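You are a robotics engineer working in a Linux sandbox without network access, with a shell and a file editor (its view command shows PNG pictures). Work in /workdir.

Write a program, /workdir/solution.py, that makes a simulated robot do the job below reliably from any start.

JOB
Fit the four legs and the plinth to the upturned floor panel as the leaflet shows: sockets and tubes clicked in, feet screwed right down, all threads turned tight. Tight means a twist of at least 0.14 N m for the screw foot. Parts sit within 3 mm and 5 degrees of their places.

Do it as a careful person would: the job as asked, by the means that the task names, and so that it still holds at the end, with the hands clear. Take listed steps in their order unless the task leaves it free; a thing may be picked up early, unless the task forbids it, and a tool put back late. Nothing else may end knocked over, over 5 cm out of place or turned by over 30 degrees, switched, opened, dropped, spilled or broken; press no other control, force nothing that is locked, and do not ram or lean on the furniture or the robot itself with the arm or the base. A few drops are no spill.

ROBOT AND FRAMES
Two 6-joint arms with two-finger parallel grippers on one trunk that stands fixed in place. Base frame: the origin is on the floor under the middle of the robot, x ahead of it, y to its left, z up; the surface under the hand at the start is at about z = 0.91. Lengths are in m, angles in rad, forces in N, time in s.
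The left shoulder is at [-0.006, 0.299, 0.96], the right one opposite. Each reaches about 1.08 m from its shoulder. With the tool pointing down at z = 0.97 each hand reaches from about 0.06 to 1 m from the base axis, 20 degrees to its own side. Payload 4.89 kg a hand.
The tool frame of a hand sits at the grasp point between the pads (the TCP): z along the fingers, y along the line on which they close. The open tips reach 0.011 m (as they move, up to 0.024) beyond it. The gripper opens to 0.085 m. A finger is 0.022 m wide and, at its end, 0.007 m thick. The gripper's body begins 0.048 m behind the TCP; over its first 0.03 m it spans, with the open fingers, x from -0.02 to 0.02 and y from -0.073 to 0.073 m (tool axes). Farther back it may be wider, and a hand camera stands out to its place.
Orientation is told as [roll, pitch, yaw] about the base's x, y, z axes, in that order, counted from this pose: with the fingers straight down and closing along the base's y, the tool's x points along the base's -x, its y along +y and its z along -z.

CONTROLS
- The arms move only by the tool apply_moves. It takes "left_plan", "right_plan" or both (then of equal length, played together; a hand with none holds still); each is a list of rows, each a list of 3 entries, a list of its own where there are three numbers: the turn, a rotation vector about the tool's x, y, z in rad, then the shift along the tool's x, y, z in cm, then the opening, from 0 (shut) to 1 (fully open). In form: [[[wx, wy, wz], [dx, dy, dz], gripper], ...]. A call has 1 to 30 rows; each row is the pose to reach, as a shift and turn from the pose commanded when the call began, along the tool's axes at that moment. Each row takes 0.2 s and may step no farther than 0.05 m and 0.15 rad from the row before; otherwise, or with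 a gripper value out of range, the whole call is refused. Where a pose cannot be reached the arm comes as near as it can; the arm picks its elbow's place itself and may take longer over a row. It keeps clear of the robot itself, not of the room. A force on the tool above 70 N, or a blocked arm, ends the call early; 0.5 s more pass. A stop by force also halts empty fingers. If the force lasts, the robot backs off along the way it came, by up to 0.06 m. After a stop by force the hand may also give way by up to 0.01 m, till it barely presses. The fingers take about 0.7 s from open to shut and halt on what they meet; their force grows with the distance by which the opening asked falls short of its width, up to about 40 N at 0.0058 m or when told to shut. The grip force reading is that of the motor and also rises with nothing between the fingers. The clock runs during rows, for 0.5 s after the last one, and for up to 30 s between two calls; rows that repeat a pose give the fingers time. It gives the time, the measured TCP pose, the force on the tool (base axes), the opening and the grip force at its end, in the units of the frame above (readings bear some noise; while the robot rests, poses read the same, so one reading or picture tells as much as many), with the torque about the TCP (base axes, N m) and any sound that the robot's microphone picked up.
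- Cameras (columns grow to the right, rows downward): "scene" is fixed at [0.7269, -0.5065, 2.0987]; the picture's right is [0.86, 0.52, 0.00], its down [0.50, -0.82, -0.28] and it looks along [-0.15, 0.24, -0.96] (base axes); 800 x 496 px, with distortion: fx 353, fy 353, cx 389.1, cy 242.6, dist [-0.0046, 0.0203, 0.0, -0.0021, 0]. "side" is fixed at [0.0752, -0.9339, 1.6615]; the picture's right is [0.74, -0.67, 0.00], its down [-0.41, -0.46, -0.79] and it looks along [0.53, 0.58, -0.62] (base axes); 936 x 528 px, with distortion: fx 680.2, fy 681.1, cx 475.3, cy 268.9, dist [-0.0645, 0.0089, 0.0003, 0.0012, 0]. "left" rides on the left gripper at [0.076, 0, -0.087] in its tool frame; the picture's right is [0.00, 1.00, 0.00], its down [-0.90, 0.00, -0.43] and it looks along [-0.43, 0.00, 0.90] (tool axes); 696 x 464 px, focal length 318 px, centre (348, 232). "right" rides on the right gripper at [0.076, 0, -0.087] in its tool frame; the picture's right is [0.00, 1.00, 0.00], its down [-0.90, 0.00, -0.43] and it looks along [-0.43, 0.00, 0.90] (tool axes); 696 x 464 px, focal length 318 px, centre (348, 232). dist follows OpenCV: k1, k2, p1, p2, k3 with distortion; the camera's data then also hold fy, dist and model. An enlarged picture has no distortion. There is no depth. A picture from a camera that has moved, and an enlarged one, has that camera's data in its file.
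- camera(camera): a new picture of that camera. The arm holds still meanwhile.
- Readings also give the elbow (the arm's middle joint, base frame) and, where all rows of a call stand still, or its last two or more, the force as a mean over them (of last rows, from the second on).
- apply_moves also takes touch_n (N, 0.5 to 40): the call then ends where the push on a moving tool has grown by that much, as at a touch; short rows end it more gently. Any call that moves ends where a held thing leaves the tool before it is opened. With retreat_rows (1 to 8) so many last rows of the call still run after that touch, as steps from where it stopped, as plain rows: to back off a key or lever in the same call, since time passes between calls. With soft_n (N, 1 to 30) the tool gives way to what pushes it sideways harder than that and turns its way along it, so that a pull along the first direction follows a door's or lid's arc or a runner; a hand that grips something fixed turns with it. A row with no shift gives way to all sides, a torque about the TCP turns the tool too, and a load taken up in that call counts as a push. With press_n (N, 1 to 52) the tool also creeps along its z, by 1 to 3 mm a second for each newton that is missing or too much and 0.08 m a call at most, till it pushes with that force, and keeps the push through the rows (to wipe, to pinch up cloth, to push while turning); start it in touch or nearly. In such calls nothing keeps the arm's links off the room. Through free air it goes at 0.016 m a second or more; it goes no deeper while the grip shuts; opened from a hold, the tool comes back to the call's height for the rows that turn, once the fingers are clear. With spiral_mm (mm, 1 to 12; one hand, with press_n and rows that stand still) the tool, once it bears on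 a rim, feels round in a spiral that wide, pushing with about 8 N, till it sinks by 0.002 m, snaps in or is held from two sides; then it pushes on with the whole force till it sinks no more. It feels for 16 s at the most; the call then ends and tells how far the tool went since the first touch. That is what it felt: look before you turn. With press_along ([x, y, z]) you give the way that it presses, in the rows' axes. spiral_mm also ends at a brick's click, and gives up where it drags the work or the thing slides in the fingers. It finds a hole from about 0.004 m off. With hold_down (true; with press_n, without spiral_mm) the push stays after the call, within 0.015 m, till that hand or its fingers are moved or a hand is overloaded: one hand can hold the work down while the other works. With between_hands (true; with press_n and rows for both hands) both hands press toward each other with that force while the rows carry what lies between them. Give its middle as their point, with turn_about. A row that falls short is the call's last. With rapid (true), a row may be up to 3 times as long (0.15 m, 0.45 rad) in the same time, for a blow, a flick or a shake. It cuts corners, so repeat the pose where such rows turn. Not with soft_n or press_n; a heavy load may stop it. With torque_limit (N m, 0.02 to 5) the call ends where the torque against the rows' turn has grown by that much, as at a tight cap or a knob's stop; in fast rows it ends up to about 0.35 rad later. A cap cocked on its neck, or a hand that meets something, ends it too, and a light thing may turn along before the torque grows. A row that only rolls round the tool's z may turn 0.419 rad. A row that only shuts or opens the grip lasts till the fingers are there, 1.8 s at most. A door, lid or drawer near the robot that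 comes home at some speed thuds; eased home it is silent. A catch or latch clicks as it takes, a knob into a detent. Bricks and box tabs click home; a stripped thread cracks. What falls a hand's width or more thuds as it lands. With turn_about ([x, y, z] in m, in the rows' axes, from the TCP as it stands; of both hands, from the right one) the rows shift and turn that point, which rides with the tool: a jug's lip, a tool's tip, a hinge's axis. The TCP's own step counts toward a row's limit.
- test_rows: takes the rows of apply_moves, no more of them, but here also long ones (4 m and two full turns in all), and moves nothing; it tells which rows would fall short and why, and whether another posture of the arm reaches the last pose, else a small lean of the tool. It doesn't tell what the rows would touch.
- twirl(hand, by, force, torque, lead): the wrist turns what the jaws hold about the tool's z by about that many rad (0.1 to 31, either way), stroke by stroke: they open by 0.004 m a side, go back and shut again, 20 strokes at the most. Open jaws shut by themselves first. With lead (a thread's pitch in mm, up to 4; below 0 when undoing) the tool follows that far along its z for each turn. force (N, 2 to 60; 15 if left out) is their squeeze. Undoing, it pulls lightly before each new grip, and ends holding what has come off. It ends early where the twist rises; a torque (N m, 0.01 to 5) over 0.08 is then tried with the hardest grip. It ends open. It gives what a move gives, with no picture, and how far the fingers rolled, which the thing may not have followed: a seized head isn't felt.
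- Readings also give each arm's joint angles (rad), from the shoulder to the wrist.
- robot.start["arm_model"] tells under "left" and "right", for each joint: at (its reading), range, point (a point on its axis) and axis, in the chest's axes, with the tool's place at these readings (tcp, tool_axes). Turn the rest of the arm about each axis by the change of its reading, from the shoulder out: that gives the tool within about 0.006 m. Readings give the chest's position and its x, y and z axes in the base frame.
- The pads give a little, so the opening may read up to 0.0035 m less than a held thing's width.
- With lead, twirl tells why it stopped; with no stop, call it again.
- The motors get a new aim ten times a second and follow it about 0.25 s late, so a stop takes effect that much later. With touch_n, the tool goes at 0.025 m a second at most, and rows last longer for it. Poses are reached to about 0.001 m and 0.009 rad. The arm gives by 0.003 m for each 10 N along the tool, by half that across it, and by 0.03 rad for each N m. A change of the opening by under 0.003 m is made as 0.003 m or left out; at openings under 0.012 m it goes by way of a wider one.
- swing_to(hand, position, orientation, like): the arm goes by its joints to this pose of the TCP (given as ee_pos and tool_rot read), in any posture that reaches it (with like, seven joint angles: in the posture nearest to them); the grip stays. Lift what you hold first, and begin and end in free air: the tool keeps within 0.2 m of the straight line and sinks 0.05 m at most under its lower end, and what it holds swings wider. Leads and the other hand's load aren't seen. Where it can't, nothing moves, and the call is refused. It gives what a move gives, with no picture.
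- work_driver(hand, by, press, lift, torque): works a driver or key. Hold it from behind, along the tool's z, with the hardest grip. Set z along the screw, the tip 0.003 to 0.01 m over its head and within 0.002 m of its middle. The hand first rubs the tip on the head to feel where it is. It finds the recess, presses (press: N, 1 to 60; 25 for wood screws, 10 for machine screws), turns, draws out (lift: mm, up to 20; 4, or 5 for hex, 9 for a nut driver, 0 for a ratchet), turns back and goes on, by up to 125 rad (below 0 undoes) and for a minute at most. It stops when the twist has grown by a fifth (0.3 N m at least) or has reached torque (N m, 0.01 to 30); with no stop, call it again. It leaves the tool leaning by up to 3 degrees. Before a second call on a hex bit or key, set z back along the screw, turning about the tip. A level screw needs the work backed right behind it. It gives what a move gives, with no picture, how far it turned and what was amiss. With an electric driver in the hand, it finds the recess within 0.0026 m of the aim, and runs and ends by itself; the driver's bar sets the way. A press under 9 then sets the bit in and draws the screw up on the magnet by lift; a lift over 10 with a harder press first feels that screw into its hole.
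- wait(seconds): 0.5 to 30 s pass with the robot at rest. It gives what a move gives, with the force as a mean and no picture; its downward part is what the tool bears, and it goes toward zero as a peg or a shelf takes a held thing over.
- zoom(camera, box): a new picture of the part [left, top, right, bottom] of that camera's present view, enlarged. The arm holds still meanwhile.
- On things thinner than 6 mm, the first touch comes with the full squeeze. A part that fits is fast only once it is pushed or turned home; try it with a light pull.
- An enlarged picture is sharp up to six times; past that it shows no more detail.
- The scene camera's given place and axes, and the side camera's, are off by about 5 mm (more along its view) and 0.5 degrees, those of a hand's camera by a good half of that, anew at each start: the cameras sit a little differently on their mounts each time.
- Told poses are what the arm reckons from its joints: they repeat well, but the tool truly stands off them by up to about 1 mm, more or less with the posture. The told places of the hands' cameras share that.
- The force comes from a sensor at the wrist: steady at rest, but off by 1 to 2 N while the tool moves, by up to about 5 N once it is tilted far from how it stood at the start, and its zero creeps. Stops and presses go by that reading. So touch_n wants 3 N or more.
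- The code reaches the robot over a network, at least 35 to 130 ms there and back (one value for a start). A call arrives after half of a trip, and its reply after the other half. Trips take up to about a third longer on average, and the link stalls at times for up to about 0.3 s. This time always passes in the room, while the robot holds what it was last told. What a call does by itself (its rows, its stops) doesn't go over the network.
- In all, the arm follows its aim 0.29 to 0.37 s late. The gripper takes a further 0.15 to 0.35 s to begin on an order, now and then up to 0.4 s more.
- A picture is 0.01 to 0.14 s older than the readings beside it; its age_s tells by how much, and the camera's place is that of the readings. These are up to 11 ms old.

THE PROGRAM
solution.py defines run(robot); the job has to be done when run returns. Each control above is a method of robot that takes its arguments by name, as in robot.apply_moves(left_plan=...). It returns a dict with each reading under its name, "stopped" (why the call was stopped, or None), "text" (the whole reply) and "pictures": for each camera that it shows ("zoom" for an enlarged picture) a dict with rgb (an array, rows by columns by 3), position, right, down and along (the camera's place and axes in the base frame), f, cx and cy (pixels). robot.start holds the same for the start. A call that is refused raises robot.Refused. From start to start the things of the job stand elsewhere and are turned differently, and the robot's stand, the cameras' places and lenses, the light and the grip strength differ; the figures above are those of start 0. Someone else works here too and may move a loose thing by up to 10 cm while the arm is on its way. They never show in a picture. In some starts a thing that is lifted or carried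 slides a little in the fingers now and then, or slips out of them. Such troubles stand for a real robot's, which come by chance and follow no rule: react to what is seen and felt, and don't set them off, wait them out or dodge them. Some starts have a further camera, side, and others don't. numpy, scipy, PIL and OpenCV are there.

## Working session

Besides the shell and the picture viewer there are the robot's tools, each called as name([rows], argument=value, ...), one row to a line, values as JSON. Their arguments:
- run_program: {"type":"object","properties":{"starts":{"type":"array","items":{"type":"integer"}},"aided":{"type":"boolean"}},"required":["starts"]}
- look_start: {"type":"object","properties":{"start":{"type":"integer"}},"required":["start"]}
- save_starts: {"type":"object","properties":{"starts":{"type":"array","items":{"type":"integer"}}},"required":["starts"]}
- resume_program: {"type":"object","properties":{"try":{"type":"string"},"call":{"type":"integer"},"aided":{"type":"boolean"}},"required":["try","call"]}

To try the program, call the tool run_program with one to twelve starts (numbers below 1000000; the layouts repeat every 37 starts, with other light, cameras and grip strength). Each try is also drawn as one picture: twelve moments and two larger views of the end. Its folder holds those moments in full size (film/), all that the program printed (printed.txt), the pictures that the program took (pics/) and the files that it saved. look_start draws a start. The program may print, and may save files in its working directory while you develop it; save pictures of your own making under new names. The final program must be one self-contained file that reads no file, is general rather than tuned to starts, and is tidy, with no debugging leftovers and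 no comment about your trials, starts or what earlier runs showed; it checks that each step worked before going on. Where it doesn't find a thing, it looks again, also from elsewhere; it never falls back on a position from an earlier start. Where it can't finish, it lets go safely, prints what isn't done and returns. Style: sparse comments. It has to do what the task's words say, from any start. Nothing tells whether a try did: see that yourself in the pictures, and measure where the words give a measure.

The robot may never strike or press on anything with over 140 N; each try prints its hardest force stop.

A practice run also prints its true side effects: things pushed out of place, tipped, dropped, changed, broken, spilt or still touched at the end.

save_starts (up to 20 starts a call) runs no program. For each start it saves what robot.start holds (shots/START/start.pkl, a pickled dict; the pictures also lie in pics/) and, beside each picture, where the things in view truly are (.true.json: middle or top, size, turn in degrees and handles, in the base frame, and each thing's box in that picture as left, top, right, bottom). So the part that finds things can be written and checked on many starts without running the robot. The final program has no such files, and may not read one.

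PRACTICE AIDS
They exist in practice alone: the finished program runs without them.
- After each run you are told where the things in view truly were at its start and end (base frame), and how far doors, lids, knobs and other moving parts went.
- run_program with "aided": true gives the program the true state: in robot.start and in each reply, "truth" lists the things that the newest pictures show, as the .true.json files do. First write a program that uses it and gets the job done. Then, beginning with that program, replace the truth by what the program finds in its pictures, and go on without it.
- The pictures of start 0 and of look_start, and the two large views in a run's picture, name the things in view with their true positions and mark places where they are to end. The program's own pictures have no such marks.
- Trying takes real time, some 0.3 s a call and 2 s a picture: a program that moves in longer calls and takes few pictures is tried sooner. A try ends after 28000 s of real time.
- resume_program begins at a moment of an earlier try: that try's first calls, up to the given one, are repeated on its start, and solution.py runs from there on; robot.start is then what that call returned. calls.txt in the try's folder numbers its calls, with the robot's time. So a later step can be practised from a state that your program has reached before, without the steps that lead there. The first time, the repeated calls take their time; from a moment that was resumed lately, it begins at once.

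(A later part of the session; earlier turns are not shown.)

```bash
cd /workdir && cat src/a_geometry.py src/b_arms.py
```

```text
"""Fits sockets, tubes, plinth and feet to the upturned floor panel, in the leaflet's order."""
import contextlib
import itertools
from collections import namedtuple
from functools import cached_property

import cv2
import numpy as np
from scipy.spatial.transform import Rotation

EX, EY, EZ = np.eye(3)
rad = np.radians
norm = np.linalg.norm


class Mishap(Exception):
    """A step that did not work and may be tried again."""


# ---------------------------------------------------------------- geometry

def unit(v):
    return v / np.maximum(norm(v, axis=-1, keepdims=True), 1e-12)


def pose(p=(0, 0, 0), R=np.eye(3)):
    p = np.asarray(p, float)
    T = np.zeros(np.broadcast_shapes(p.shape[:-1], R.shape[:-2]) + (4, 4))
    T[..., :3, :3], T[..., :3, 3], T[..., 3, 3] = R, p, 1
    return T


def turn(axis, angle=1.0):
    v = np.asarray(angle, float)[..., None] * axis
    return pose(R=Rotation.from_rotvec(v.reshape(-1, 3)).as_matrix().reshape(v.shape + (3,)))


def along(axis, distance):
    return pose(np.asarray(distance, float)[..., None] * axis)


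def inv(T):
    return np.linalg.inv(T)


def place(T, points):
    return points @ np.swapaxes(T[..., :3, :3], -1, -2) + T[..., None, :3, 3]


def rotvec(T):
    return Rotation.from_matrix(T[..., :3, :3]).as_rotvec()


def axes(z, x):
    y = unit(np.cross(z, x))
    return np.stack(np.broadcast_arrays(np.cross(y, unit(z)), y, unit(z)), -1)


def heading(angle):
    return np.stack([np.cos(angle), np.sin(angle), np.zeros_like(angle)], -1)


def leaning(tilt, azimuth):
    return np.sin(tilt)[..., None] * heading(azimuth) + np.cos(tilt)[..., None] * EZ


def at_height(T, z):
    return along(EZ, z - T[..., 2, 3]) @ T


def grid(*ranges):
    return np.stack(np.meshgrid(*ranges, indexing='ij'), -1).reshape(-1, len(ranges)).astype(float)


def span(half, step):
    n = round(half / step)
    return np.arange(-n, n + 1) * step


class Solid:
    """A box (three half sizes) or an upright cylinder (radius, half height)."""

    def __init__(self, centre, half):
        self.centre, self.half = np.array(centre, float), np.array(half, float)
        if len(half) == 3:
            self.corners = self.centre + grid([-1, 1], [-1, 1], [-1, 1]) * self.half
        else:
            rim = heading(np.arange(32) * np.pi / 16) * half[0] * 1.003
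            self.corners = self.centre + np.r_[rim - half[1] * EZ, rim + half[1] * EZ]

    def distance(self, points):
        x, y, z = (np.abs(points[..., i] - self.centre[i]) for i in range(3))
        sides = [q - h for q, h in zip((x, y, z) if len(self.half) == 3 else (np.sqrt(x * x + y * y), z), self.half)]
        return np.sqrt(sum(np.maximum(q, 0) ** 2 for q in sides)) + np.minimum(np.maximum.reduce(sides), 0)


class Shape:
    """Solids to keep clear of, convex pieces to be seen, and the tone that they are told by."""

    def __init__(self, name, solids, tone='dark', pieces=None, mouths=(), facing=0):
        self.name, self.solids, self.tone, self.facing = name, solids, tone, facing
        self.mouths = [Shape('mouth', [Solid((0, 0, z), (r, 0))], 'hole', facing=1 if z else -1) for r, z in mouths]
        self.pieces = pieces or [s.corners for s in solids]
        self.corners = np.concatenate(self.pieces)
        self.middle = (self.corners.min(0) + self.corners.max(0)) / 2
        self.height = self.corners[:, 2].max()

    def distance(self, points):
        return np.min([s.distance(points) for s in self.solids], 0)

    @cached_property
    def balls(self):
        balls = []
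        for s in self.solids:
            r = min(s.half.min(), 0.008)
            sizes = s.half[[0, 0, 1]] if len(s.half) == 2 else s.half
            points = s.centre + grid(*[np.linspace(r - h, h - r, 1 + int(min(h, 0.1) / 0.008)) for h in sizes])
            points = np.unique(points[s.distance(points) < -0.6 * r].round(5), axis=0)
            balls.append(np.c_[points, np.full(len(points), r)])
        return np.concatenate(balls)


class Body:
    def __init__(self, shape, T):
        self.shape, self.T = shape, T
        self.score = 0

    @property
    def middle(self):
        return place(self.T, self.shape.middle[None])[0]

    def distance(self, points):
        return self.shape.distance(place(inv(self.T), points))


def turned(name, *sections, mouths=()):
    return Shape(name, [Solid((0, 0, (a + b) / 2), (r, (b - a) / 2)) for r, a, b in sections], mouths=mouths)


def clip_pieces(side):
    arc = heading(rad(np.linspace(-130, 130, 14)))
    ring = [np.array([d * r + z * EZ for d in arc[i:i + 2] for r in (0.0172, 0.021) for z in (-0.008, 0.008)])
            for i in range(13)]
    mount = [Solid((0.036, 0, 0), (0.016, 0.006, 0.006)), Solid((0.0525, 0, 0), (0.0015, 0.020, 0.014))]
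    return [piece + side * CLIP_Y * EY + CLIP_Z * EZ for piece in ring + [s.corners for s in mount]]


# Parts have their origin at the end that goes in first. The panel's origin is the middle of its
# top, x towards FRONT. The plinth's lies under the point between its clips, x towards its board.
TABLE_Z, TRAY_Z, PANEL_Z = 0.910, 0.919, 0.937
HOLES = np.array([(x, y, 0) for x in (0.0448, -0.1055) for y in (0.130, -0.130)])
CLIP_Y, CLIP_Z, BOARD_X, BOARD_TOP = 0.130, 0.0705, 0.062, 0.145
SOCKET = turned('socket', (0.0071, 0, 0.012), (0.028, 0.012, 0.017), (0.02075, 0.017, 0.043), mouths=[(0.0161, 0.043)])
TUBE = turned('tube', (0.0155, 0, 0.114), mouths=[(0.012, 0), (0.012, 0.114)])
FOOT = turned('foot', (0.01165, 0, 0.020), (0.01575, 0.020, 0.037), (0.024, 0.037, 0.051))
LEG = turned('leg', (0.028, 0.0015, 0.0065), (0.02075, 0.0065, 0.0325), (0.0155, 0.0325, 0.12))
PARTS = (SOCKET, TUBE, FOOT)
SEAT = {SOCKET: -0.0105, TUBE: 0.006, FOOT: 0.0995}
THREAD, PITCH = 0.0093, 0.003
PANEL = Shape('panel', [Solid((0, 0, -0.009), (0.150, 0.182, 0.009))], 'grey')
BORE = Shape('hole', [Solid((0, 0, 0), (0.0075, 0))], 'hole')
BORES = Shape('holes', [Solid(h, (0.0075, 0)) for h in HOLES], 'hole')
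BOARD = Shape('board', [Solid((BOARD_X, 0, BOARD_TOP / 2), (0.008, 0.2, BOARD_TOP / 2))], 'board')
CLIP = {side: Shape('clip', [Solid((0, side * CLIP_Y, CLIP_Z), (0.0205, 0.008)),
                             Solid((0.036, side * CLIP_Y, CLIP_Z), (0.018, 0.006, 0.006))], pieces=clip_pieces(side))
        for side in (1, -1)}
PLINTH = (BOARD, CLIP[1], CLIP[-1])
TRAY = Shape('tray', [Solid((0, 0, -0.0045), (0.1675, 0.4, 0.0045))]
             + [Solid((x, y, 0.009), (0.025, 0.08, 0.009)) for x in (0.123, -0.098) for y in (0.305, -0.305)]
             + [Solid((0.012, y, 0.011), (0.011, 0.011)) for y in (0.26, 0.35, -0.26, -0.35)], 'wood')
STAND = Shape('stand', [Solid((BOARD_X, 0, -0.005), (0.04, 0.2, 0.005)), Solid((BOARD_X, 0, 0.01), (0.035, 0.08, 0.012))], 'wood')
LEAFLET = Shape('leaflet', [Solid((0.01, 0, 0.145), (0.02, 0.22, 0.155))], 'grey')
SHELF = Body(Shape('shelf', [Solid((0, 0, 0), (0.2, 0.6, 0.05))], 'wood'), pose((0, 0, 0.80)))
UNSEEN = Body(Shape('unseen', [Solid((0, 0, 0), (0.5, 1, 0.08))]), pose((0.85, 0, 0.99)))


def upright(T):
    """The plinth's pose when it is swung upright about its clips."""
    return pose((T @ along(EZ, CLIP_Z))[:3, 3] - CLIP_Z * EZ, axes(EZ, np.cross(T[:3, 1], EZ)))


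# ---------------------------------------------------------------- arms

SHOULDER = np.array([0.06, -0.42, 0.96])
UPPER_ARM, FOREARM, WRIST_SIDE, WRIST_OUT, WRIST_TO_TCP = 0.425, 0.392, 0.134, 0.1, 0.242
JOINT_LOW = np.array([-1.4, -1.0, 0.14, -1.0, 0.25, -3.02])
JOINT_HIGH = np.array([1.6, 1.9, 2.75, 4.6, 2.85, 3.02])
FULL_GAP = 0.085
PADDING = np.array([1, 1, 1, 1.25])


def tip_reach(gap):
    return np.interp(gap, [0.02, 0.041, 0.049, 0.061, 0.072, 0.085], [0.0245, 0.023, 0.022, 0.019, 0.016, 0.011])


def finger_balls(gap, side):
    tip, inner = tip_reach(gap), gap / 2
    pad = [(inner + 0.002, tip - d, 0.002) for d in (0.002, 0.010, 0.019, 0.028, 0.036)]
    back = [(inner + 0.005, tip - 0.002, 0.002)] + [(inner + 0.0115, tip - d, 0.002) for d in (0.008, 0.020, 0.032)]
    links = np.linspace((inner + 0.022, tip - 0.050, 0.010), (inner / 2 + 0.041, -0.072, 0.011), 3)
    return np.array([(x, side * y, z, r) for y, z, r in pad + back for x in (-0.009, 0, 0.009)]
                    + [(x, side * y, z, r) for y, z, r in links for x in (-0.009, 0.009)])


def hand_balls(gap):
    palm = [(x, y, -0.061, 0.013) for x in (-0.009, 0.009) for y in (-0.03, -0.01, 0.01, 0.03)]
    palm += [(x, side * (gap / 2 + y), z, 0.006) for x in (-0.013, 0, 0.013) for side in (1, -1) for y, z in ((0.004, -0.034), (0, -0.044))]
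    body = [(0, 0, -0.112, 0.041)] + [(0, 0, -z, 0.046) for z in (0.145, 0.18, 0.21, 0.245, 0.27)]
    camera = [(0.082, y, -0.096, 0.028) for y in (-0.008, 0.008)] + [(0.055, 0, -0.12, 0.022)]
    box = [(-0.046, y, z, 0.011) for y in (-0.009, 0.009) for z in (-0.087, -0.112)]
    return np.r_[finger_balls(gap, 1), finger_balls(gap, -1), palm + body + camera + box]


class Arm:
    def __init__(self, name, reading):
        self.name, self.side = name, 1 if name == 'left' else -1
        self.mirror = np.array([1, -self.side, 1])
        self.shoulder = SHOULDER * self.mirror
        self.opening, self.load, self.width, self.lens = FULL_GAP, [], 0, np.zeros(6)
        self.read(reading)

    def read(self, reading):
        R = Rotation.from_euler('xyz', reading[self.name + '_tool_rot']).as_matrix() * [-1, 1, -1]
        self.T = pose(reading[self.name + '_ee_pos'], R)
        self.gap = reading[self.name + '_finger_gap']
        self.force = np.array(reading[self.name + '_wrist_force'])
        self.torque = np.array(reading[self.name + '_wrist_torque'])

    def solve(self, T):
        """The joint angles for tool poses, and whether these are within reach."""
        x, z, p = (T[..., :3, i] * self.mirror for i in (0, 2, 3))
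        wrist = p - WRIST_TO_TCP * z - SHOULDER
        far = np.maximum(np.hypot(wrist[..., 0], wrist[..., 1]), WRIST_SIDE)
        pan = np.arctan2(wrist[..., 1], wrist[..., 0]) - np.arcsin(WRIST_SIDE / far)
        ahead = heading(pan)
        pitch = np.arctan2(-(z * ahead).sum(-1), -z[..., 2])
        out = np.cos(pitch)[..., None] * ahead - np.sin(pitch)[..., None] * EZ
        wrist = wrist - WRIST_OUT * out
        u, v = (wrist * ahead).sum(-1), wrist[..., 2]
        elbow = np.arccos(np.clip((u * u + v * v - UPPER_ARM ** 2 - FOREARM ** 2) / (2 * UPPER_ARM * FOREARM), -1, 1))
        lift = np.arctan2(u, v) - np.arctan2(FOREARM * np.sin(elbow), UPPER_ARM + FOREARM * np.cos(elbow))
        swing = np.arccos(np.clip((z * np.cross(EZ, ahead)).sum(-1), -1, 1))
        roll = np.arctan2(-(np.cross(z, out) * x).sum(-1), -(out * x).sum(-1))
        q = np.stack([pan, lift, elbow, lift + elbow - pitch, swing, roll], -1)
        return q, ((q > JOINT_LOW) & (q < JOINT_HIGH)).all(-1)

    def forward(self, q):
        """The tool poses for joint angles, and balls that fill the arm's links."""
        pan, lift, elbow, bend, swing, roll = np.moveaxis(q, -1, 0)
        across, pitch = heading(pan + np.pi / 2), lift + elbow - bend
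        joint = SHOULDER + UPPER_ARM * leaning(lift, pan)
        end = joint + FOREARM * leaning(lift + elbow, pan)
        out = leaning(pitch + np.pi / 2, pan)
        wrist = end + WRIST_SIDE * across + WRIST_OUT * out
        z = np.cos(swing)[..., None] * across - np.sin(swing)[..., None] * leaning(pitch, pan)
        x = -np.cos(roll)[..., None] * out - np.sin(roll)[..., None] * np.cross(z, out)
        links = [(SHOULDER + 0.138 * across, joint + 0.138 * across, 0.068, 6), (joint, joint, 0.075, 1),
                 (joint, end, 0.052, 9), (end - 0.015 * across, end + 0.09 * across, 0.05, 4),
                 (wrist - 0.125 * out, wrist - 0.04 * out, 0.05, 3)]
        balls = [np.concatenate([(a + t * (b - a)) * self.mirror, np.full(pan.shape + (1,), r)], -1)
                 for a, b, r, n in links for t in np.linspace(0, 1, n)]
        return pose((wrist + WRIST_TO_TCP * z) * self.mirror, axes(z * self.mirror, x * self.mirror)), np.stack(balls, -2)

    def balls(self, T, gap, load=()):
        local = np.concatenate([hand_balls(gap)] + [np.c_[place(b.T, b.shape.balls[:, :3]), b.shape.balls[:, 3]] for b in load])
        hand = np.concatenate([place(T, local[:, :3]), np.broadcast_to(local[:, 3:], T.shape[:-2] + (len(local), 1))], -1)
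        return hand, self.forward(self.solve(T)[0])[1]

    def bulk(self, T=None):
        return np.concatenate(self.balls(self.T if T is None else T, self.gap, self.load))

    def clearance(self, T, gap, bodies, bulk=None, load=()):
        """The least distance to the bodies, the table and the other arm's bulk; -1 out of reach."""
        shape, T = T.shape[:-2], T.reshape(-1, 4, 4)
        result = np.full(len(T), -1.0)
        within = np.flatnonzero(self.solve(T)[1])
        for part in np.array_split(within, 1 + len(within) // 400) if len(within) else ():
            hand, links = self.balls(T[part], gap, load)
            balls = np.concatenate([hand, links], 1)
            low, high = (balls[..., :3] - balls[..., 3:]).min(0) - 0.03, (balls[..., :3] + balls[..., 3:]).max(0) + 0.03
            least = np.where(balls[..., 0] > 0.3, balls[..., 2] - TABLE_Z - balls[..., 3], 1).min(1)
            least = np.minimum(least, ball_gap(hand[:, hand[0, :, 3] > 0.02], links[:, :15]))
            for body in bodies:
                corners = place(body.T, body.shape.corners)
                near = balls[:, ((high > corners.min(0)) & (low < corners.max(0))).all(1)]
                if near.size:
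                    least = np.minimum(least, (body.distance(near[..., :3]) - near[..., 3]).min(1))
            if bulk is not None:
                near = ((high[:, None] + 0.04 > bulk[:, :3] - bulk[:, 3:]) & (low[:, None] - 0.04 < bulk[:, :3] + bulk[:, 3:])).all(2)
                if near.any():
                    least = np.minimum(least, ball_gap(balls[:, near.any(1)] * PADDING, bulk[None, near.any(0)] * PADDING) - 0.005)
            result[part] = np.minimum(least, 0.03)
        return result.reshape(shape)

    def trace(self, waypoints):
        """Rows for a way that is straight in the joints between the waypoints."""
        q = self.solve(np.array(waypoints))[0]
        fine = np.concatenate([np.linspace(a, b, 60) for a, b in zip(q, q[1:])])
        T = self.forward(fine)[0]
        steps = inv(T[:-1]) @ T[1:]
        rows = np.r_[0, np.cumsum(np.maximum(norm(steps[:, :3, 3], axis=1) / 0.046, norm(rotvec(steps), axis=1) / 0.135))]
        marks = np.linspace(0, rows[-1], 2 * max(1, int(np.ceil(rows[-1]))) + 1)
        return self.forward(np.stack([np.interp(marks, rows, joint) for joint in fine.T], -1))[0]

    def raised(self, T, height):
        """The pose that much higher, drawn towards the shoulder as far as the reach asks."""
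        inward = unit((self.shoulder - T[:3, 3]) * [1, 1, 0])
        options = along(inward, np.arange(0, 0.3, 0.015)) @ along(EZ, height) @ T
        return options[self.solve(options)[1].argmax()]

    def is_at(self, T):
        miss = inv(T) @ self.T
        return norm(miss[:3, 3]) < 0.008 and norm(rotvec(miss)) < 0.04

    @property
    def holds(self):
        return abs(self.gap - self.width) < 0.004

    @property
    def rest(self):
        return pose((0.36, 0.56 * self.side, 1.26), axes(-EZ, -EX))


def ball_gap(a, b):
    pa, pb = a[..., :3], b[..., :3]
    square = (pa * pa).sum(-1)[..., None] + (pb * pb).sum(-1)[..., None, :] - 2 * pa @ np.swapaxes(pb, -1, -2)
    return (np.sqrt(np.maximum(square, 0)) - a[..., 3:] - b[..., None, :, 3]).min((-1, -2))


def blend(a, b, count):
    change, t = inv(a) @ b, np.linspace(0, 1, count + 1)[1:]
    return a @ along(change[:3, 3], t) @ turn(rotvec(change), t)


def line(a, b, step=0.04, angle=0.13):
    change = inv(a) @ b
    return blend(a, b, int(np.ceil(max(norm(change[:3, 3]) / step, norm(rotvec(change)) / angle, 1))))
```

```bash
cd /workdir && cat src/c_vision.py
```

```text
# ---------------------------------------------------------------- pictures

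CAMERA = pose((0.076, 0, -0.087), axes(np.array([-0.4309, 0, 0.9024]), EY))


# How a thing's edge shows on the way out: weights of brightening, darkening and warming.
TONES = {'hole': (14, -14, 0), 'dark': (13, 8, 16), 'grey': (0, 0, 20), 'board': (8, 8, 20)}


def nudge(T, change):
    return T @ pose(change[:3]) @ turn(change[3:])


class Picture:
    def __init__(self, data, arm=None, other=None):
        self.rgb = data['rgb'].astype(np.float32)
        self.size = np.array(self.rgb.shape[1::-1])
        self.f = np.array([data['f'], data.get('fy', data['f'])])
        self.centre = np.array([data['cx'], data['cy']]) - 0.5
        self.dist = data.get('dist')
        self.told = pose(data['position'], axes(np.array(data['along']), np.array(data['right'])))
        self.arm = arm
        self.aim(arm.lens if arm else np.zeros(6))
        self.fingers = np.zeros(self.rgb.shape[:2], np.uint8)
        if arm:
            self.mask_fingers(self.told @ inv(CAMERA), arm.gap)
        if other:
            self.mask_fingers(other.T, other.gap)
            for ball in np.concatenate(other.balls(other.T, other.gap)):
                if ball[3] > 0.0105 and (ball[:3] - self.eye) @ self.T[:3, 2] > ball[3]:
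                    self.paint(self.fingers, ball[:3] + ball[3] * heading(np.arange(12) * np.pi / 6) @ axes(ball[:3] - self.eye, self.T[:3, 0]).T)

    def mask_fingers(self, tool, gap):
        for side in (1, -1):
            balls = finger_balls(gap, side)
            boxes = balls[:, None, :3] + grid([-1, 1], [-1, 1], [-1, 1]) * (balls[:, None, 3:] + 0.0015)
            for group in (boxes[:27], boxes[[12, 14, 24, 26, 27, 28]], boxes[27:]):
                self.paint(self.fingers, place(tool, group.reshape(-1, 3)))
        self.paint(self.fingers, place(tool, Solid((0, 0, -0.064), (0.021, 0.06, 0.009)).corners))

    def aim(self, lens):
        self.T = nudge(self.told, lens)
        self.eye = self.T[:3, 3]

    def project(self, points):
        v = (points - self.eye) @ self.T[:3, :3]
        xy = v[..., :2] / np.maximum(v[..., 2:], 0.01)
        if self.dist is not None:
            k1, k2, p1, p2, k3 = self.dist
            r2 = np.minimum((xy * xy).sum(-1, keepdims=True), 2)
            xy = xy * (1 + r2 * (k1 + r2 * (k2 + r2 * k3)) + 2 * (xy @ [p2, p1])[..., None]) + r2 * [p2, p1]
        return xy * self.f + self.centre

    def scale(self, point):
        return self.f[0] / max((point - self.eye) @ self.T[:3, 2], 0.02)

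    def paint(self, mask, corners):
        uv = np.clip(self.project(corners), -4000, 4000)
        cv2.fillConvexPoly(mask, cv2.convexHull((uv * 16).astype(np.int32)), 1, shift=4)

    def cover(self, bodies):
        mask = np.zeros_like(self.fingers)
        for body in bodies:
            for piece in body.shape.pieces:
                self.paint(mask, place(body.T, piece))
        return mask

    def pick(self, image, uv, outside=0):
        u, v = np.rint(uv[..., 0]).astype(int), np.rint(uv[..., 1]).astype(int)
        inside = (u >= 0) & (v >= 0) & (u < self.size[0]) & (v < self.size[1])
        return np.where(inside, image[v * inside, u * inside], outside)

    def sample(self, image, uv):
        return cv2.remap(image, uv.astype(np.float32), None, cv2.INTER_LINEAR, borderMode=cv2.BORDER_REPLICATE)

    def shows(self, points):
        return self.pick(self.fingers, self.project(points), 1) == 0

    @cached_property
    def warmth(self):
        """Red over blue: high on wood, low on everything that belongs to the job."""
        smooth = np.log(cv2.GaussianBlur(self.rgb, (0, 0), 1.2) + 6)
        return smooth[..., 0] - smooth[..., 2]

    @cached_property
    def light(self):
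        return np.log(cv2.GaussianBlur(self.rgb.mean(2), (0, 0), 0.8) + 40)

    def outline(self, body):
        """Points on the body's outline, and its outward direction there in the picture."""
        points, normals = [np.zeros((0, 3))], [np.zeros((0, 2))]
        if body.shape.facing and body.shape.facing * unit(self.eye - body.middle) @ body.T[:3, 2] < 0.25:
            return points[0], normals[0]
        for piece in body.shape.pieces:
            corners = place(body.T, piece)
            uv = self.project(corners)
            hull = cv2.convexHull(uv.astype(np.float32), returnPoints=False)[:, 0]
            side = uv[np.roll(hull, -1)] - uv[hull]
            length = np.r_[0, np.cumsum(norm(side, axis=1))]
            count = int(np.clip(length[-1] / 3, 4, 240))
            marks = (np.arange(count) + 0.5) * length[-1] / count
            i = np.clip(np.searchsorted(length, marks) - 1, 0, len(hull) - 1)
            t = ((marks - length[i]) / np.maximum(length[i + 1] - length[i], 1e-9))[:, None]
            points.append(corners[hull[i]] * (1 - t) + corners[np.roll(hull, -1)[i]] * t)
            normals.append(unit(side[i][:, ::-1] * [1, -1]))
        points, normals = np.concatenate(points), np.concatenate(normals)
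        if len(body.shape.pieces) == 1:
            return points, normals
        free = self.pick(self.cover([body]), self.project(points) + 2.5 * normals) == 0
        return points[free], normals[free]

    def in_view(self, points, normals, hidden, screens):
        """Which outline points are clear of the hidden pixels and not behind one of the screens."""
        uv = self.project(points)
        free = np.all([self.pick(hidden, uv + offset * normals, 1) == 0 for offset in (-3, 0, 4)], 0)
        rays = points + np.geomspace(0.006, 0.11, 10)[:, None, None] * unit(self.eye - points)
        for body in screens:
            free &= body.distance(rays).min(0) > 0
        return free

    def edges(self, body, hidden, reach, screens=()):
        """Outline points in view, their normals, how far out the edge lies (px) and how clear it is."""
        points, normals = self.outline(body)
        free = self.in_view(points, normals, hidden, screens)
        points, normals = points[free], normals[free]
        if len(points) < 5:
            return None
        offsets = span(reach + 1, 0.5)
        across = self.project(points)[:, None] + offsets[:, None] * normals[:, None]
        light, warmth = (p[:, 2:] - p[:, :-2] for p in (self.sample(self.light, across), self.sample(self.warmth, across)))
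        brighter, darker, warmer = TONES[body.shape.tone]
        rise, offsets = np.where(light > 0, brighter, -darker) * light + warmer * warmth, offsets[1:-1]
        peaks = (rise[:, 1:-1] >= rise[:, :-2]) & (rise[:, 1:-1] > rise[:, 2:])
        best = 1 + (peaks * rise[:, 1:-1].clip(0) * np.exp(-(offsets[1:-1] / reach) ** 2)).argmax(1)
        before, top, after = (rise[np.arange(len(best)), best + k] for k in (-1, 0, 1))
        found = offsets[best] + np.clip(0.25 * (after - before) / np.maximum(2 * top - before - after, 1e-6), -0.5, 0.5)
        return points, normals, found, np.clip(top, 0, 1) * peaks.any(1)


def robust_step(J, offsets, weights, drift, spread, scatter):
    """The change that explains the offsets best, with outliers discounted and a prior spread."""
    J, step = J * spread, np.zeros(len(spread))
    for width in (3 * scatter, 1.5 * scatter, scatter, scatter):
        w = weights / (1 + ((offsets - J @ step) / width) ** 2) / 2
        step = np.linalg.solve(J.T @ (J * w[:, None]) + np.eye(len(spread)), J.T @ (w * offsets) - drift / spread)
    return step * spread


def edge_slopes(picture, points, normals, frame):
    """How far the outline moves outward in the picture for each shift and turn in the frame."""
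    directions = frame[:3, :3].T[:, None]
    moves = np.concatenate([np.broadcast_to(directions, (3, len(points), 3)), np.cross(directions, points - frame[:3, 3])])
    return ((picture.project(points + 1e-5 * moves) - picture.project(points)) * normals).sum(-1).T / 1e-5


def fit(pictures, shapes, T, spread, others=(), reaches=(0.008, 0.005, 0.003, 0.002), frame=None):
    """Moves the shapes' pose onto their edges; gives it and the share of the outline that agrees.

    spread: how far the pose may shift along and turn about the frame's axes.
    """
    if frame is None:
        frame = pose(place(T, shapes[0].middle[None])[0])
    offset, drift, spread = inv(frame) @ T, np.zeros(6), np.maximum(spread, 1e-6)
    hidden = [p.fingers | p.cover(b for b in others if b.shape.tone == 'dark') for p in pictures]
    screens = [b for b in others if b.shape.tone != 'dark']
    shapes = list(shapes) + shapes[0].mouths
    agreement = 0
    for reach in reaches:
        T, rows = nudge(frame, drift) @ offset, []
        for picture, mask in zip(pictures, hidden):
            pixels = float(np.clip(reach * picture.scale(frame[:3, 3]), 2, 30))
            for shape in shapes:
                darker = [Body(s, T) for s in shapes if s.tone == 'dark' and shape is BOARD]
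                found = picture.edges(Body(shape, T), mask | picture.cover(darker) if darker else mask, pixels, screens)
                if found:
                    J = edge_slopes(picture, found[0], found[1], pose(drift[:3] @ frame[:3, :3].T) @ frame)
                    rows.append(np.c_[J, found[2], found[3], np.full(len(J), max(pixels / 4, 0.6))])
        if not rows:
            return T, 0
        rows = np.concatenate(rows)
        step = robust_step(rows[:, :6], rows[:, 6], rows[:, 7], drift, spread, rows[:, 8])
        drift = drift + step
        miss = rows[:, 6] - rows[:, :6] @ step
        agreement = (rows[:, 7] * np.exp(-0.5 * (miss / (2 * rows[:, 8])) ** 2)).sum() / (len(rows) + 10)
    return nudge(frame, drift) @ offset, agreement


def calibrate(pictures, panel):
    """Finds how each hand camera sits on its mount, together with the panel, from the holes."""
    arms = list(dict.fromkeys(p.arm for p in pictures))
    spread = np.r_[[0.01, 0.01, 1e-6, 1e-6, 1e-6, 0.03], np.tile([0.003] * 3 + [0.006] * 3, len(arms))]
    drift = np.zeros(len(spread))
    for shape, reach in [(PANEL, 12), (PANEL, 8), (PANEL, 5), (BORES, 5), (BORES, 3), (BORES, 2), (BORES, 2)]:
        blocks = []
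        for picture in pictures:
            found = picture.edges(Body(shape, nudge(panel, drift[:6])), picture.fingers, reach)
            if found:
                J, column = np.zeros((len(found[0]), len(spread))), 6 + 6 * arms.index(picture.arm)
                J[:, :6] = edge_slopes(picture, found[0], found[1], panel)
                J[:, column:column + 6] = -edge_slopes(picture, found[0], found[1], picture.T)
                blocks.append(np.c_[J, found[2], found[3]])
        if not blocks:
            return panel, 0
        rows = np.concatenate(blocks)
        bias = np.median(rows[:, -2]) if shape is BORES else 0
        drift += robust_step(rows[:, :-2], rows[:, -2] - bias, rows[:, -1], drift, spread, reach / 4)
        for i, arm in enumerate(arms):
            arm.lens = drift[6 + 6 * i:12 + 6 * i].copy()
        for picture in pictures:
            picture.aim(picture.arm.lens)
    return nudge(panel, drift[:6]), np.mean(rows[:, -1] * (np.abs(rows[:, -2] - bias) < 1))


def plate_scores(pictures, corner, sides, poses, band, shade=0.0):
    """How well a grey rectangle in each pose stands out against wood: by being cooler or, with shade, darker."""
    t = np.linspace(0.06, 0.94, 10)[:, None]
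    a, b = np.array(sides)
    rim = corner + np.array([t * a, t * a + b, t * b, t * b + a])
    outward = np.array([-unit(b), unit(b), -unit(a), unit(a)])[:, None] * band
    scores = np.zeros(len(poses))
    for p in pictures:
        tone = np.where(p.fingers, np.nan, p.warmth + shade * p.light)
        for part in np.array_split(np.arange(len(poses)), 1 + len(poses) // 4000):
            inner, outer = (p.pick(tone, p.project(place(poses[part], (rim + k * outward).reshape(-1, 3))), np.nan) for k in (-1, 1))
            scores[part] += np.nan_to_num(np.clip((outer - inner) / 0.3, -1, 1)).mean(1) / len(pictures)
    return scores


def plate_search(pictures, corner, sides, poses, band, shade=0.0):
    scores = plate_scores(pictures, corner, sides, poses, band, shade)
    return poses[scores.argmax()], scores.max()


def layouts(T, dx, dy, yaw):
    g = grid(dx, dy, yaw)
    return pose(T[:3, 3] + g * [1, 1, 0]) @ turn(EZ, g[:, 2]) @ pose(R=T[:3, :3])


def find_panel(pictures, near, reach, swing):
    corner, sides = np.array([-0.150, -0.182, 0]), (0.300 * EX, 0.364 * EY)
    T, _ = plate_search(pictures, corner, sides, layouts(near, span(reach, 0.015), span(reach, 0.015), span(swing, 0.1)), 0.016)
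    T, score = plate_search(pictures, corner, sides, layouts(T, span(0.015, 0.003), span(0.015, 0.003), span(0.1, 0.02)), 0.007)
    return T, score


def blue_bar(pictures, panel):
    """How much bluer than the panel the place of the bar beside FRONT is."""
    strip = grid(np.arange(0.110, 0.145, 0.001), np.r_[-0.14:-0.06:0.005, 0.06:0.14:0.005], [0])
    total = 0
    for p in pictures:
        uv = p.project(place(panel, strip))
        warmth = np.where(p.shows(place(panel, strip)), p.pick(p.warmth, uv), 0).reshape(35, -1)
        total += (np.median(warmth, 0) - warmth.min(0)).mean()
    return total


def find_tray(pictures, panel):
    """The tray lies about under the panel; its holders show as light blocks with dark holes."""
    holes = grid([0.123, -0.098], [0.26, 0.35, -0.26, -0.35], [0.017])
    rims = holes[:, None] + heading(np.arange(8) * np.pi / 4) * 0.019
    poses = layouts(pose(panel[:3, 3] * [1, 1, 0] + TRAY_Z * EZ), span(0.11, 0.003), span(0.11, 0.003), span(0.06, 0.015))
    ground = grid(span(0.36, 0.002), span(0.54, 0.002), [0])
    views = []
    for p in pictures:
        points = ground + panel[:3, 3]
        red = np.log(p.pick(cv2.GaussianBlur(p.rgb[..., 0], (0, 0), 1), p.project(points)) + 8)
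        red = red.reshape(361, -1).astype(np.float32)
        ring = np.min([np.roll(red, d, (0, 1)) for d in np.rint((rims[0] - holes[0])[:, :2] / 0.002).astype(int)], 0)
        views.append(np.where(p.shows(points).reshape(red.shape), np.clip(ring - red, 0, 0.5), 0))
    spots = cv2.GaussianBlur(np.sum(views, 0), (0, 0), 2)
    cells = np.rint((place(poses, holes)[..., :2] - panel[:2, 3] + [0.36, 0.54]) / 0.002).astype(int)
    scores = np.sqrt(spots[cells[..., 0], cells[..., 1]]).sum(1)
    return poses[(scores - 3 * norm(poses[:, :2, 3] - panel[:2, 3], axis=1)).argmax()]


def find_leaflet(pictures, panel):
    lean = turn(EY, 0.42)
    corner, sides = -0.21 * EY, (0.42 * EY, 0.29 * lean[:3, 2])
    near = pose(panel[:3, 3] * [1, 1, 0] + [0.35, -0.5, TABLE_Z]) @ turn(EZ, -0.2)
    T, _ = plate_search(pictures, corner, sides, layouts(near, span(0.22, 0.015), span(0.22, 0.015), span(0.6, 0.08)), 0.02)
    return T @ lean



def inward(mask):
    return cv2.distanceTransform(mask.astype(np.uint8), cv2.DIST_L2, 3)


def dark_depth(picture, ground, known):
    """How far each pixel lies inside a patch that may be a part (px, below 0 outside, nan if unknown)."""
    scale = picture.scale(ground.mean(0))
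    free = (picture.fingers | picture.cover(b for b in known if b.shape.tone == 'dark')) == 0
    seen = picture.pick(picture.warmth, picture.project(ground[picture.shows(ground)]))
    cool = free & (picture.warmth < (np.percentile(seen, 80) if len(seen) else 0.5) - 0.25)
    backdrop = cool & (inward(inward(cool) < 0.04 * scale) < 0.046 * scale)
    light = np.log(cv2.GaussianBlur(picture.rgb.mean(2), (0, 0), 1) + 5)
    regions = [free & (inward(picture.cover([body]) == 0) < 2.5) for body in known if body.shape is PANEL]
    grey = np.any(regions, 0)
    wood, tone, size = (free & ~backdrop & ~grey).astype(np.float32), light + 6 * picture.warmth, (int(0.15 * scale) | 1,) * 2
    patch = tone < cv2.blur(tone * wood, size) / (cv2.blur(wood, size) + 1e-6) - 0.9
    for region in regions:
        if region.any():
            patch[region] = light[region] < np.median(light[region]) - 0.55
    patch = cv2.morphologyEx((patch & free).astype(np.uint8), cv2.MORPH_OPEN, np.ones((3, 3)))
    patch = cv2.morphologyEx(patch, cv2.MORPH_CLOSE, np.ones((5, 5)))
    depth = inward(patch) - inward(patch == 0)
    return np.where(free & (grey | ~backdrop), depth - 0.5 * np.sign(depth), np.nan)


def attitudes(shape):
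    """Poses with the shape's middle at the origin and its axis in all directions."""
    steps = [(0, 1), (25, 8), (47, 12), (70, 16), (90, 18), (110, 16), (145, 8), (180, 1)]
    directions = np.concatenate([leaning(rad(np.full(n, tilt)), np.arange(n) * 2 * np.pi / n) for tilt, n in steps])
    if shape is TUBE:
        directions = np.r_[[EZ], leaning(rad(np.full(18, 90)), np.arange(18) * np.pi / 18), directions[9:21]]
    return pose(R=axes(directions, np.array([0.83, 0.55, 0.07]))) @ pose(-shape.middle)


def guesses(pictures, depths, seed, shape):
    """The attitudes and places near the seed whose outlines follow the patches best."""
    poses = attitudes(shape)
    corners = place(poses, shape.corners)
    reach = (0.025, 0.01) if shape is TUBE else (0.015, 0.015)
    bearings = turn(EZ, np.arctan2(poses[:, 1, 2], poses[:, 0, 2]))
    shifts = place(bearings, grid(span(reach[0], 0.005), span(reach[1], 0.005), [0, 0.008, 0.017, 0.026]))
    middles = seed * [1, 1, 0] + (TABLE_Z - corners[..., 2].min(1))[:, None] * EZ
    corners = corners + middles[:, None]
    cost = np.zeros(shifts.shape[:2])
    for picture, depth in zip(pictures, depths):
        extreme = (picture.project(corners) @ heading(np.arange(16) * np.pi / 8)[:, :2].T).argmax(1)
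        rim = np.take_along_axis(corners, extreme[..., None], 1)
        if shape is TUBE:
            rim = np.concatenate([rim, (rim + np.roll(rim, 1, 1)) / 2], 1)
        inside = picture.pick(depth, picture.project(rim[:, None] + shifts[:, :, None]), np.nan) / picture.scale(seed)
        cost += np.nan_to_num(np.where(inside > 0, np.minimum(inside, 0.005), np.minimum(-inside, 0.012)), nan=0.003).mean(-1)
    return [(cost[i, k] / len(pictures), shape, pose(middles[i] + shifts[i, k]) @ poses[i]) for i, k in enumerate(cost.argmin(1))]


def fit_part(pictures, part, others, reaches=(0.009, 0.006, 0.004, 0.002)):
    T, agreement = fit(pictures, [part.shape], part.T, [0.01, 0.01, 0.01, 0.25, 0.25, 0], others, reaches, part.T @ pose(part.shape.middle))
    return Body(part.shape, T), agreement


def refit_part(pictures, part, shapes, others):
    """The best fit at the part's place, tried for each of the shapes from all attitudes."""
    starts = [part] + [Body(shape, pose(part.middle) @ T) for shape in shapes for T in attitudes(shape)]
    return max((fit_part(pictures, start, others) for start in starts), key=lambda f: f[1])


def by_rings(pictures, tube, others=()):
    """The tube turned and slid so that its three light rings are at the top end, and how clear they are."""
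    marks = np.arange(-0.02, 0.134, 0.0005)
    response = np.zeros(len(marks))
    for picture in pictures:
        eye = place(inv(tube.T), picture.eye[None])[0]
        around = 0.0155 * heading(np.arctan2(eye[1], eye[0]) + span(0.7, 0.1))
        uv = picture.project(place(tube.T, around[:, None] + marks[:, None] * EZ))
        seen = picture.pick(picture.fingers | picture.cover(b for b in others if b.shape.tone == 'dark'), uv, 1) == 0
        light = picture.sample(np.log(picture.rgb.mean(2) + 10), uv)
        profile = np.where(seen.sum(0) > 4, (light * seen).sum(0) / seen.sum(0).clip(1), np.nan)
        rings, gaps, beside = ([np.roll(profile, k) for k in ks] for ks in ((-8, 0, 8), (-4, 4), (-13, 13)))
        contrast = np.nan_to_num(np.min(rings, 0) - (np.mean(gaps, 0) + np.max(beside, 0)) / 2).clip(0, 0.25)
        response += np.max([np.roll(contrast, k) - 0.005 * abs(k) for k in range(-3, 4)], 0) / len(pictures)
    near_end = np.abs(np.abs(marks - tube.shape.middle[2]) - 0.0473) < 0.022
    best = (response * near_end).argmax()
    flip = turn(EX, np.pi * (marks[best] < tube.shape.middle[2]))
    return Body(TUBE, tube.T @ along(EZ, marks[best]) @ flip @ along(EZ, 0.0097 - TUBE.height)), response[best]


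def filling(pictures, depths, part, others):
    """The share of the part's outline that has a dark patch inside it and none outside."""
    marks = []
    for picture, depth in zip(pictures, depths):
        points, normals = picture.outline(part)
        uv, step = picture.project(points), 0.004 * picture.scale(part.middle) * normals
        inner, outer = (np.nan_to_num(np.sign(picture.pick(depth, uv + k * step, np.nan))) for k in (-1, 1))
        outer[picture.pick(picture.cover(b for b in others if b.shape.tone == 'dark'), uv + step) > 0] = -1
        free = picture.in_view(points, normals, picture.fingers, [b for b in others if b.shape.tone != 'dark'])
        marks.append(np.where(free, np.where(inner < 0, -1, inner * (1 - outer) / 2), 0.2))
    return np.concatenate(marks).mean()


def overlap(a, b):
    balls = a.shape.balls
    return -(b.distance(place(a.T, balls[:, :3])) - balls[:, 3]).min()


def find_parts(pictures, centre, half, known):
    """The loose parts within that distance of the centre, each with a score."""
    ground = centre * [1, 1, 0] + grid(span(half[0], 0.004), span(half[1], 0.004), [TRAY_Z])
    depths = [dark_depth(p, ground[::7], known) for p in pictures]
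    points = ground[:, None] + np.array([0.006, 0.018, 0.03, 0.045])[:, None] * EZ
    inside = np.array([p.pick(d, p.project(points), np.nan) / p.scale(centre) for p, d in zip(pictures, depths)])
    thick = np.where((~np.isnan(inside)).sum(0) >= 2, np.nan_to_num(inside, nan=1).min(0), 0)
    points, thick, found = points[thick > 0.008], thick[thick > 0.008], []
    apart = np.all([b.distance(points) > 0.004 for b in known if b.shape is not TRAY], 0)
    points, thick = points[apart], thick[apart]
    for _ in range(60):
        if not len(points):
            break
        seed = points[thick.argmax()]
        apart = norm((points - seed)[:, :2], axis=1) > 0.02
        points, thick = points[apart], thick[apart]
        found += [g for shape in PARTS for g in sorted(guesses(pictures, depths, seed, shape), key=lambda g: g[0])[:6]]
    tried, scored = [], []
    for cost, shape, T in sorted(found, key=lambda g: g[0]):
        part = Body(shape, T)
        near = [(c, b) for c, b in tried if norm(b.middle - part.middle) < 0.022]
        if cost > min([0.0048] + [c + 0.0013 for c, _ in near]) or len(near) >= 8 or any(
                b.shape is shape and b.T[:3, 2] @ T[:3, 2] > 0.92 for _, b in near):
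            continue
        tried.append((cost, part))
        part, agreement = fit_part(pictures, part, known)
        scored.append((agreement + filling(pictures, depths, part, known), part))
    parts, doubtful = [], []
    for score, part in sorted(scored, key=lambda s: -s[0]):
        if part.shape is not TUBE and 0.6 < score < 1.3 and all(overlap(part, b) < 0.006 for b in parts + doubtful):
            doubtful.append(part)
            part = refit_part(pictures, part, (SOCKET, FOOT), known + parts)[0]
        if all(overlap(part, b) < 0.006 for b in parts + known if b.shape is not TRAY):
            parts.append(part)
    scored = []
    for part in parts:
        others = known + [b for b in parts if b is not part]
        ringed, clear = by_rings(pictures, part, others) if part.shape is TUBE else (part, 1)
        part, agreement = fit_part(pictures, ringed if clear > 0.03 else part, others, (0.003, 0.002, 0.002))
        scored.append((agreement + filling(pictures, depths, part, others) - 0.4 * (clear < 0.03), part))
    return scored


def fit_plinth(pictures, T, others, spread=(0.01, 0.01, 0, 0, 0, 0.05), reaches=(0.016, 0.012, 0.008, 0.005, 0.003, 0.002)):
    """The plinth's pose, and how well both its outline and its clips agree."""
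    T, agreement = fit(pictures, PLINTH, T, spread, others, reaches)
    return T, min(agreement, fit(pictures, PLINTH[1:], T, np.full(6, 0.001), others + [Body(BOARD, T)], (0.003, 0.002))[1])


def find_plinth(pictures, centre, floors, reach, others):
    """The upright plinth near that place on one of the floors, whichever way it faces, and how well it agrees."""
    corner, sides, fits = -0.2 * EY, (0.4 * EY, BOARD_TOP * EZ), []
    poses = layouts(pose((*centre[:2], floors[0])), span(reach, 0.015), span(reach, 0.02), span(0.45, 0.075))
    scores = [plate_scores(pictures, corner, sides, poses, 0.02, shade) for shade in (0, 0.6)]
    for i in (0, 1, 0, 1, 0, 1):
        board = poses[scores[i].argmax()]
        for score in scores:
            score[norm(poses[:, :3, 3] - board[:3, 3], axis=1) < 0.025] = -1
        board, _ = plate_search(pictures, corner, sides, layouts(board, span(0.016, 0.004), span(0.02, 0.005), span(0.08, 0.02)), 0.01, 0.6 * i)
        fits += [fit_plinth(pictures, at_height(board, z) @ turn(EZ, angle) @ along(EX, -BOARD_X), others)
                 for z in floors for angle in (0, np.pi)]
        if max(f[1] for f in fits) > 0.45:
            break
    return max(fits, key=lambda f: f[1])
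```

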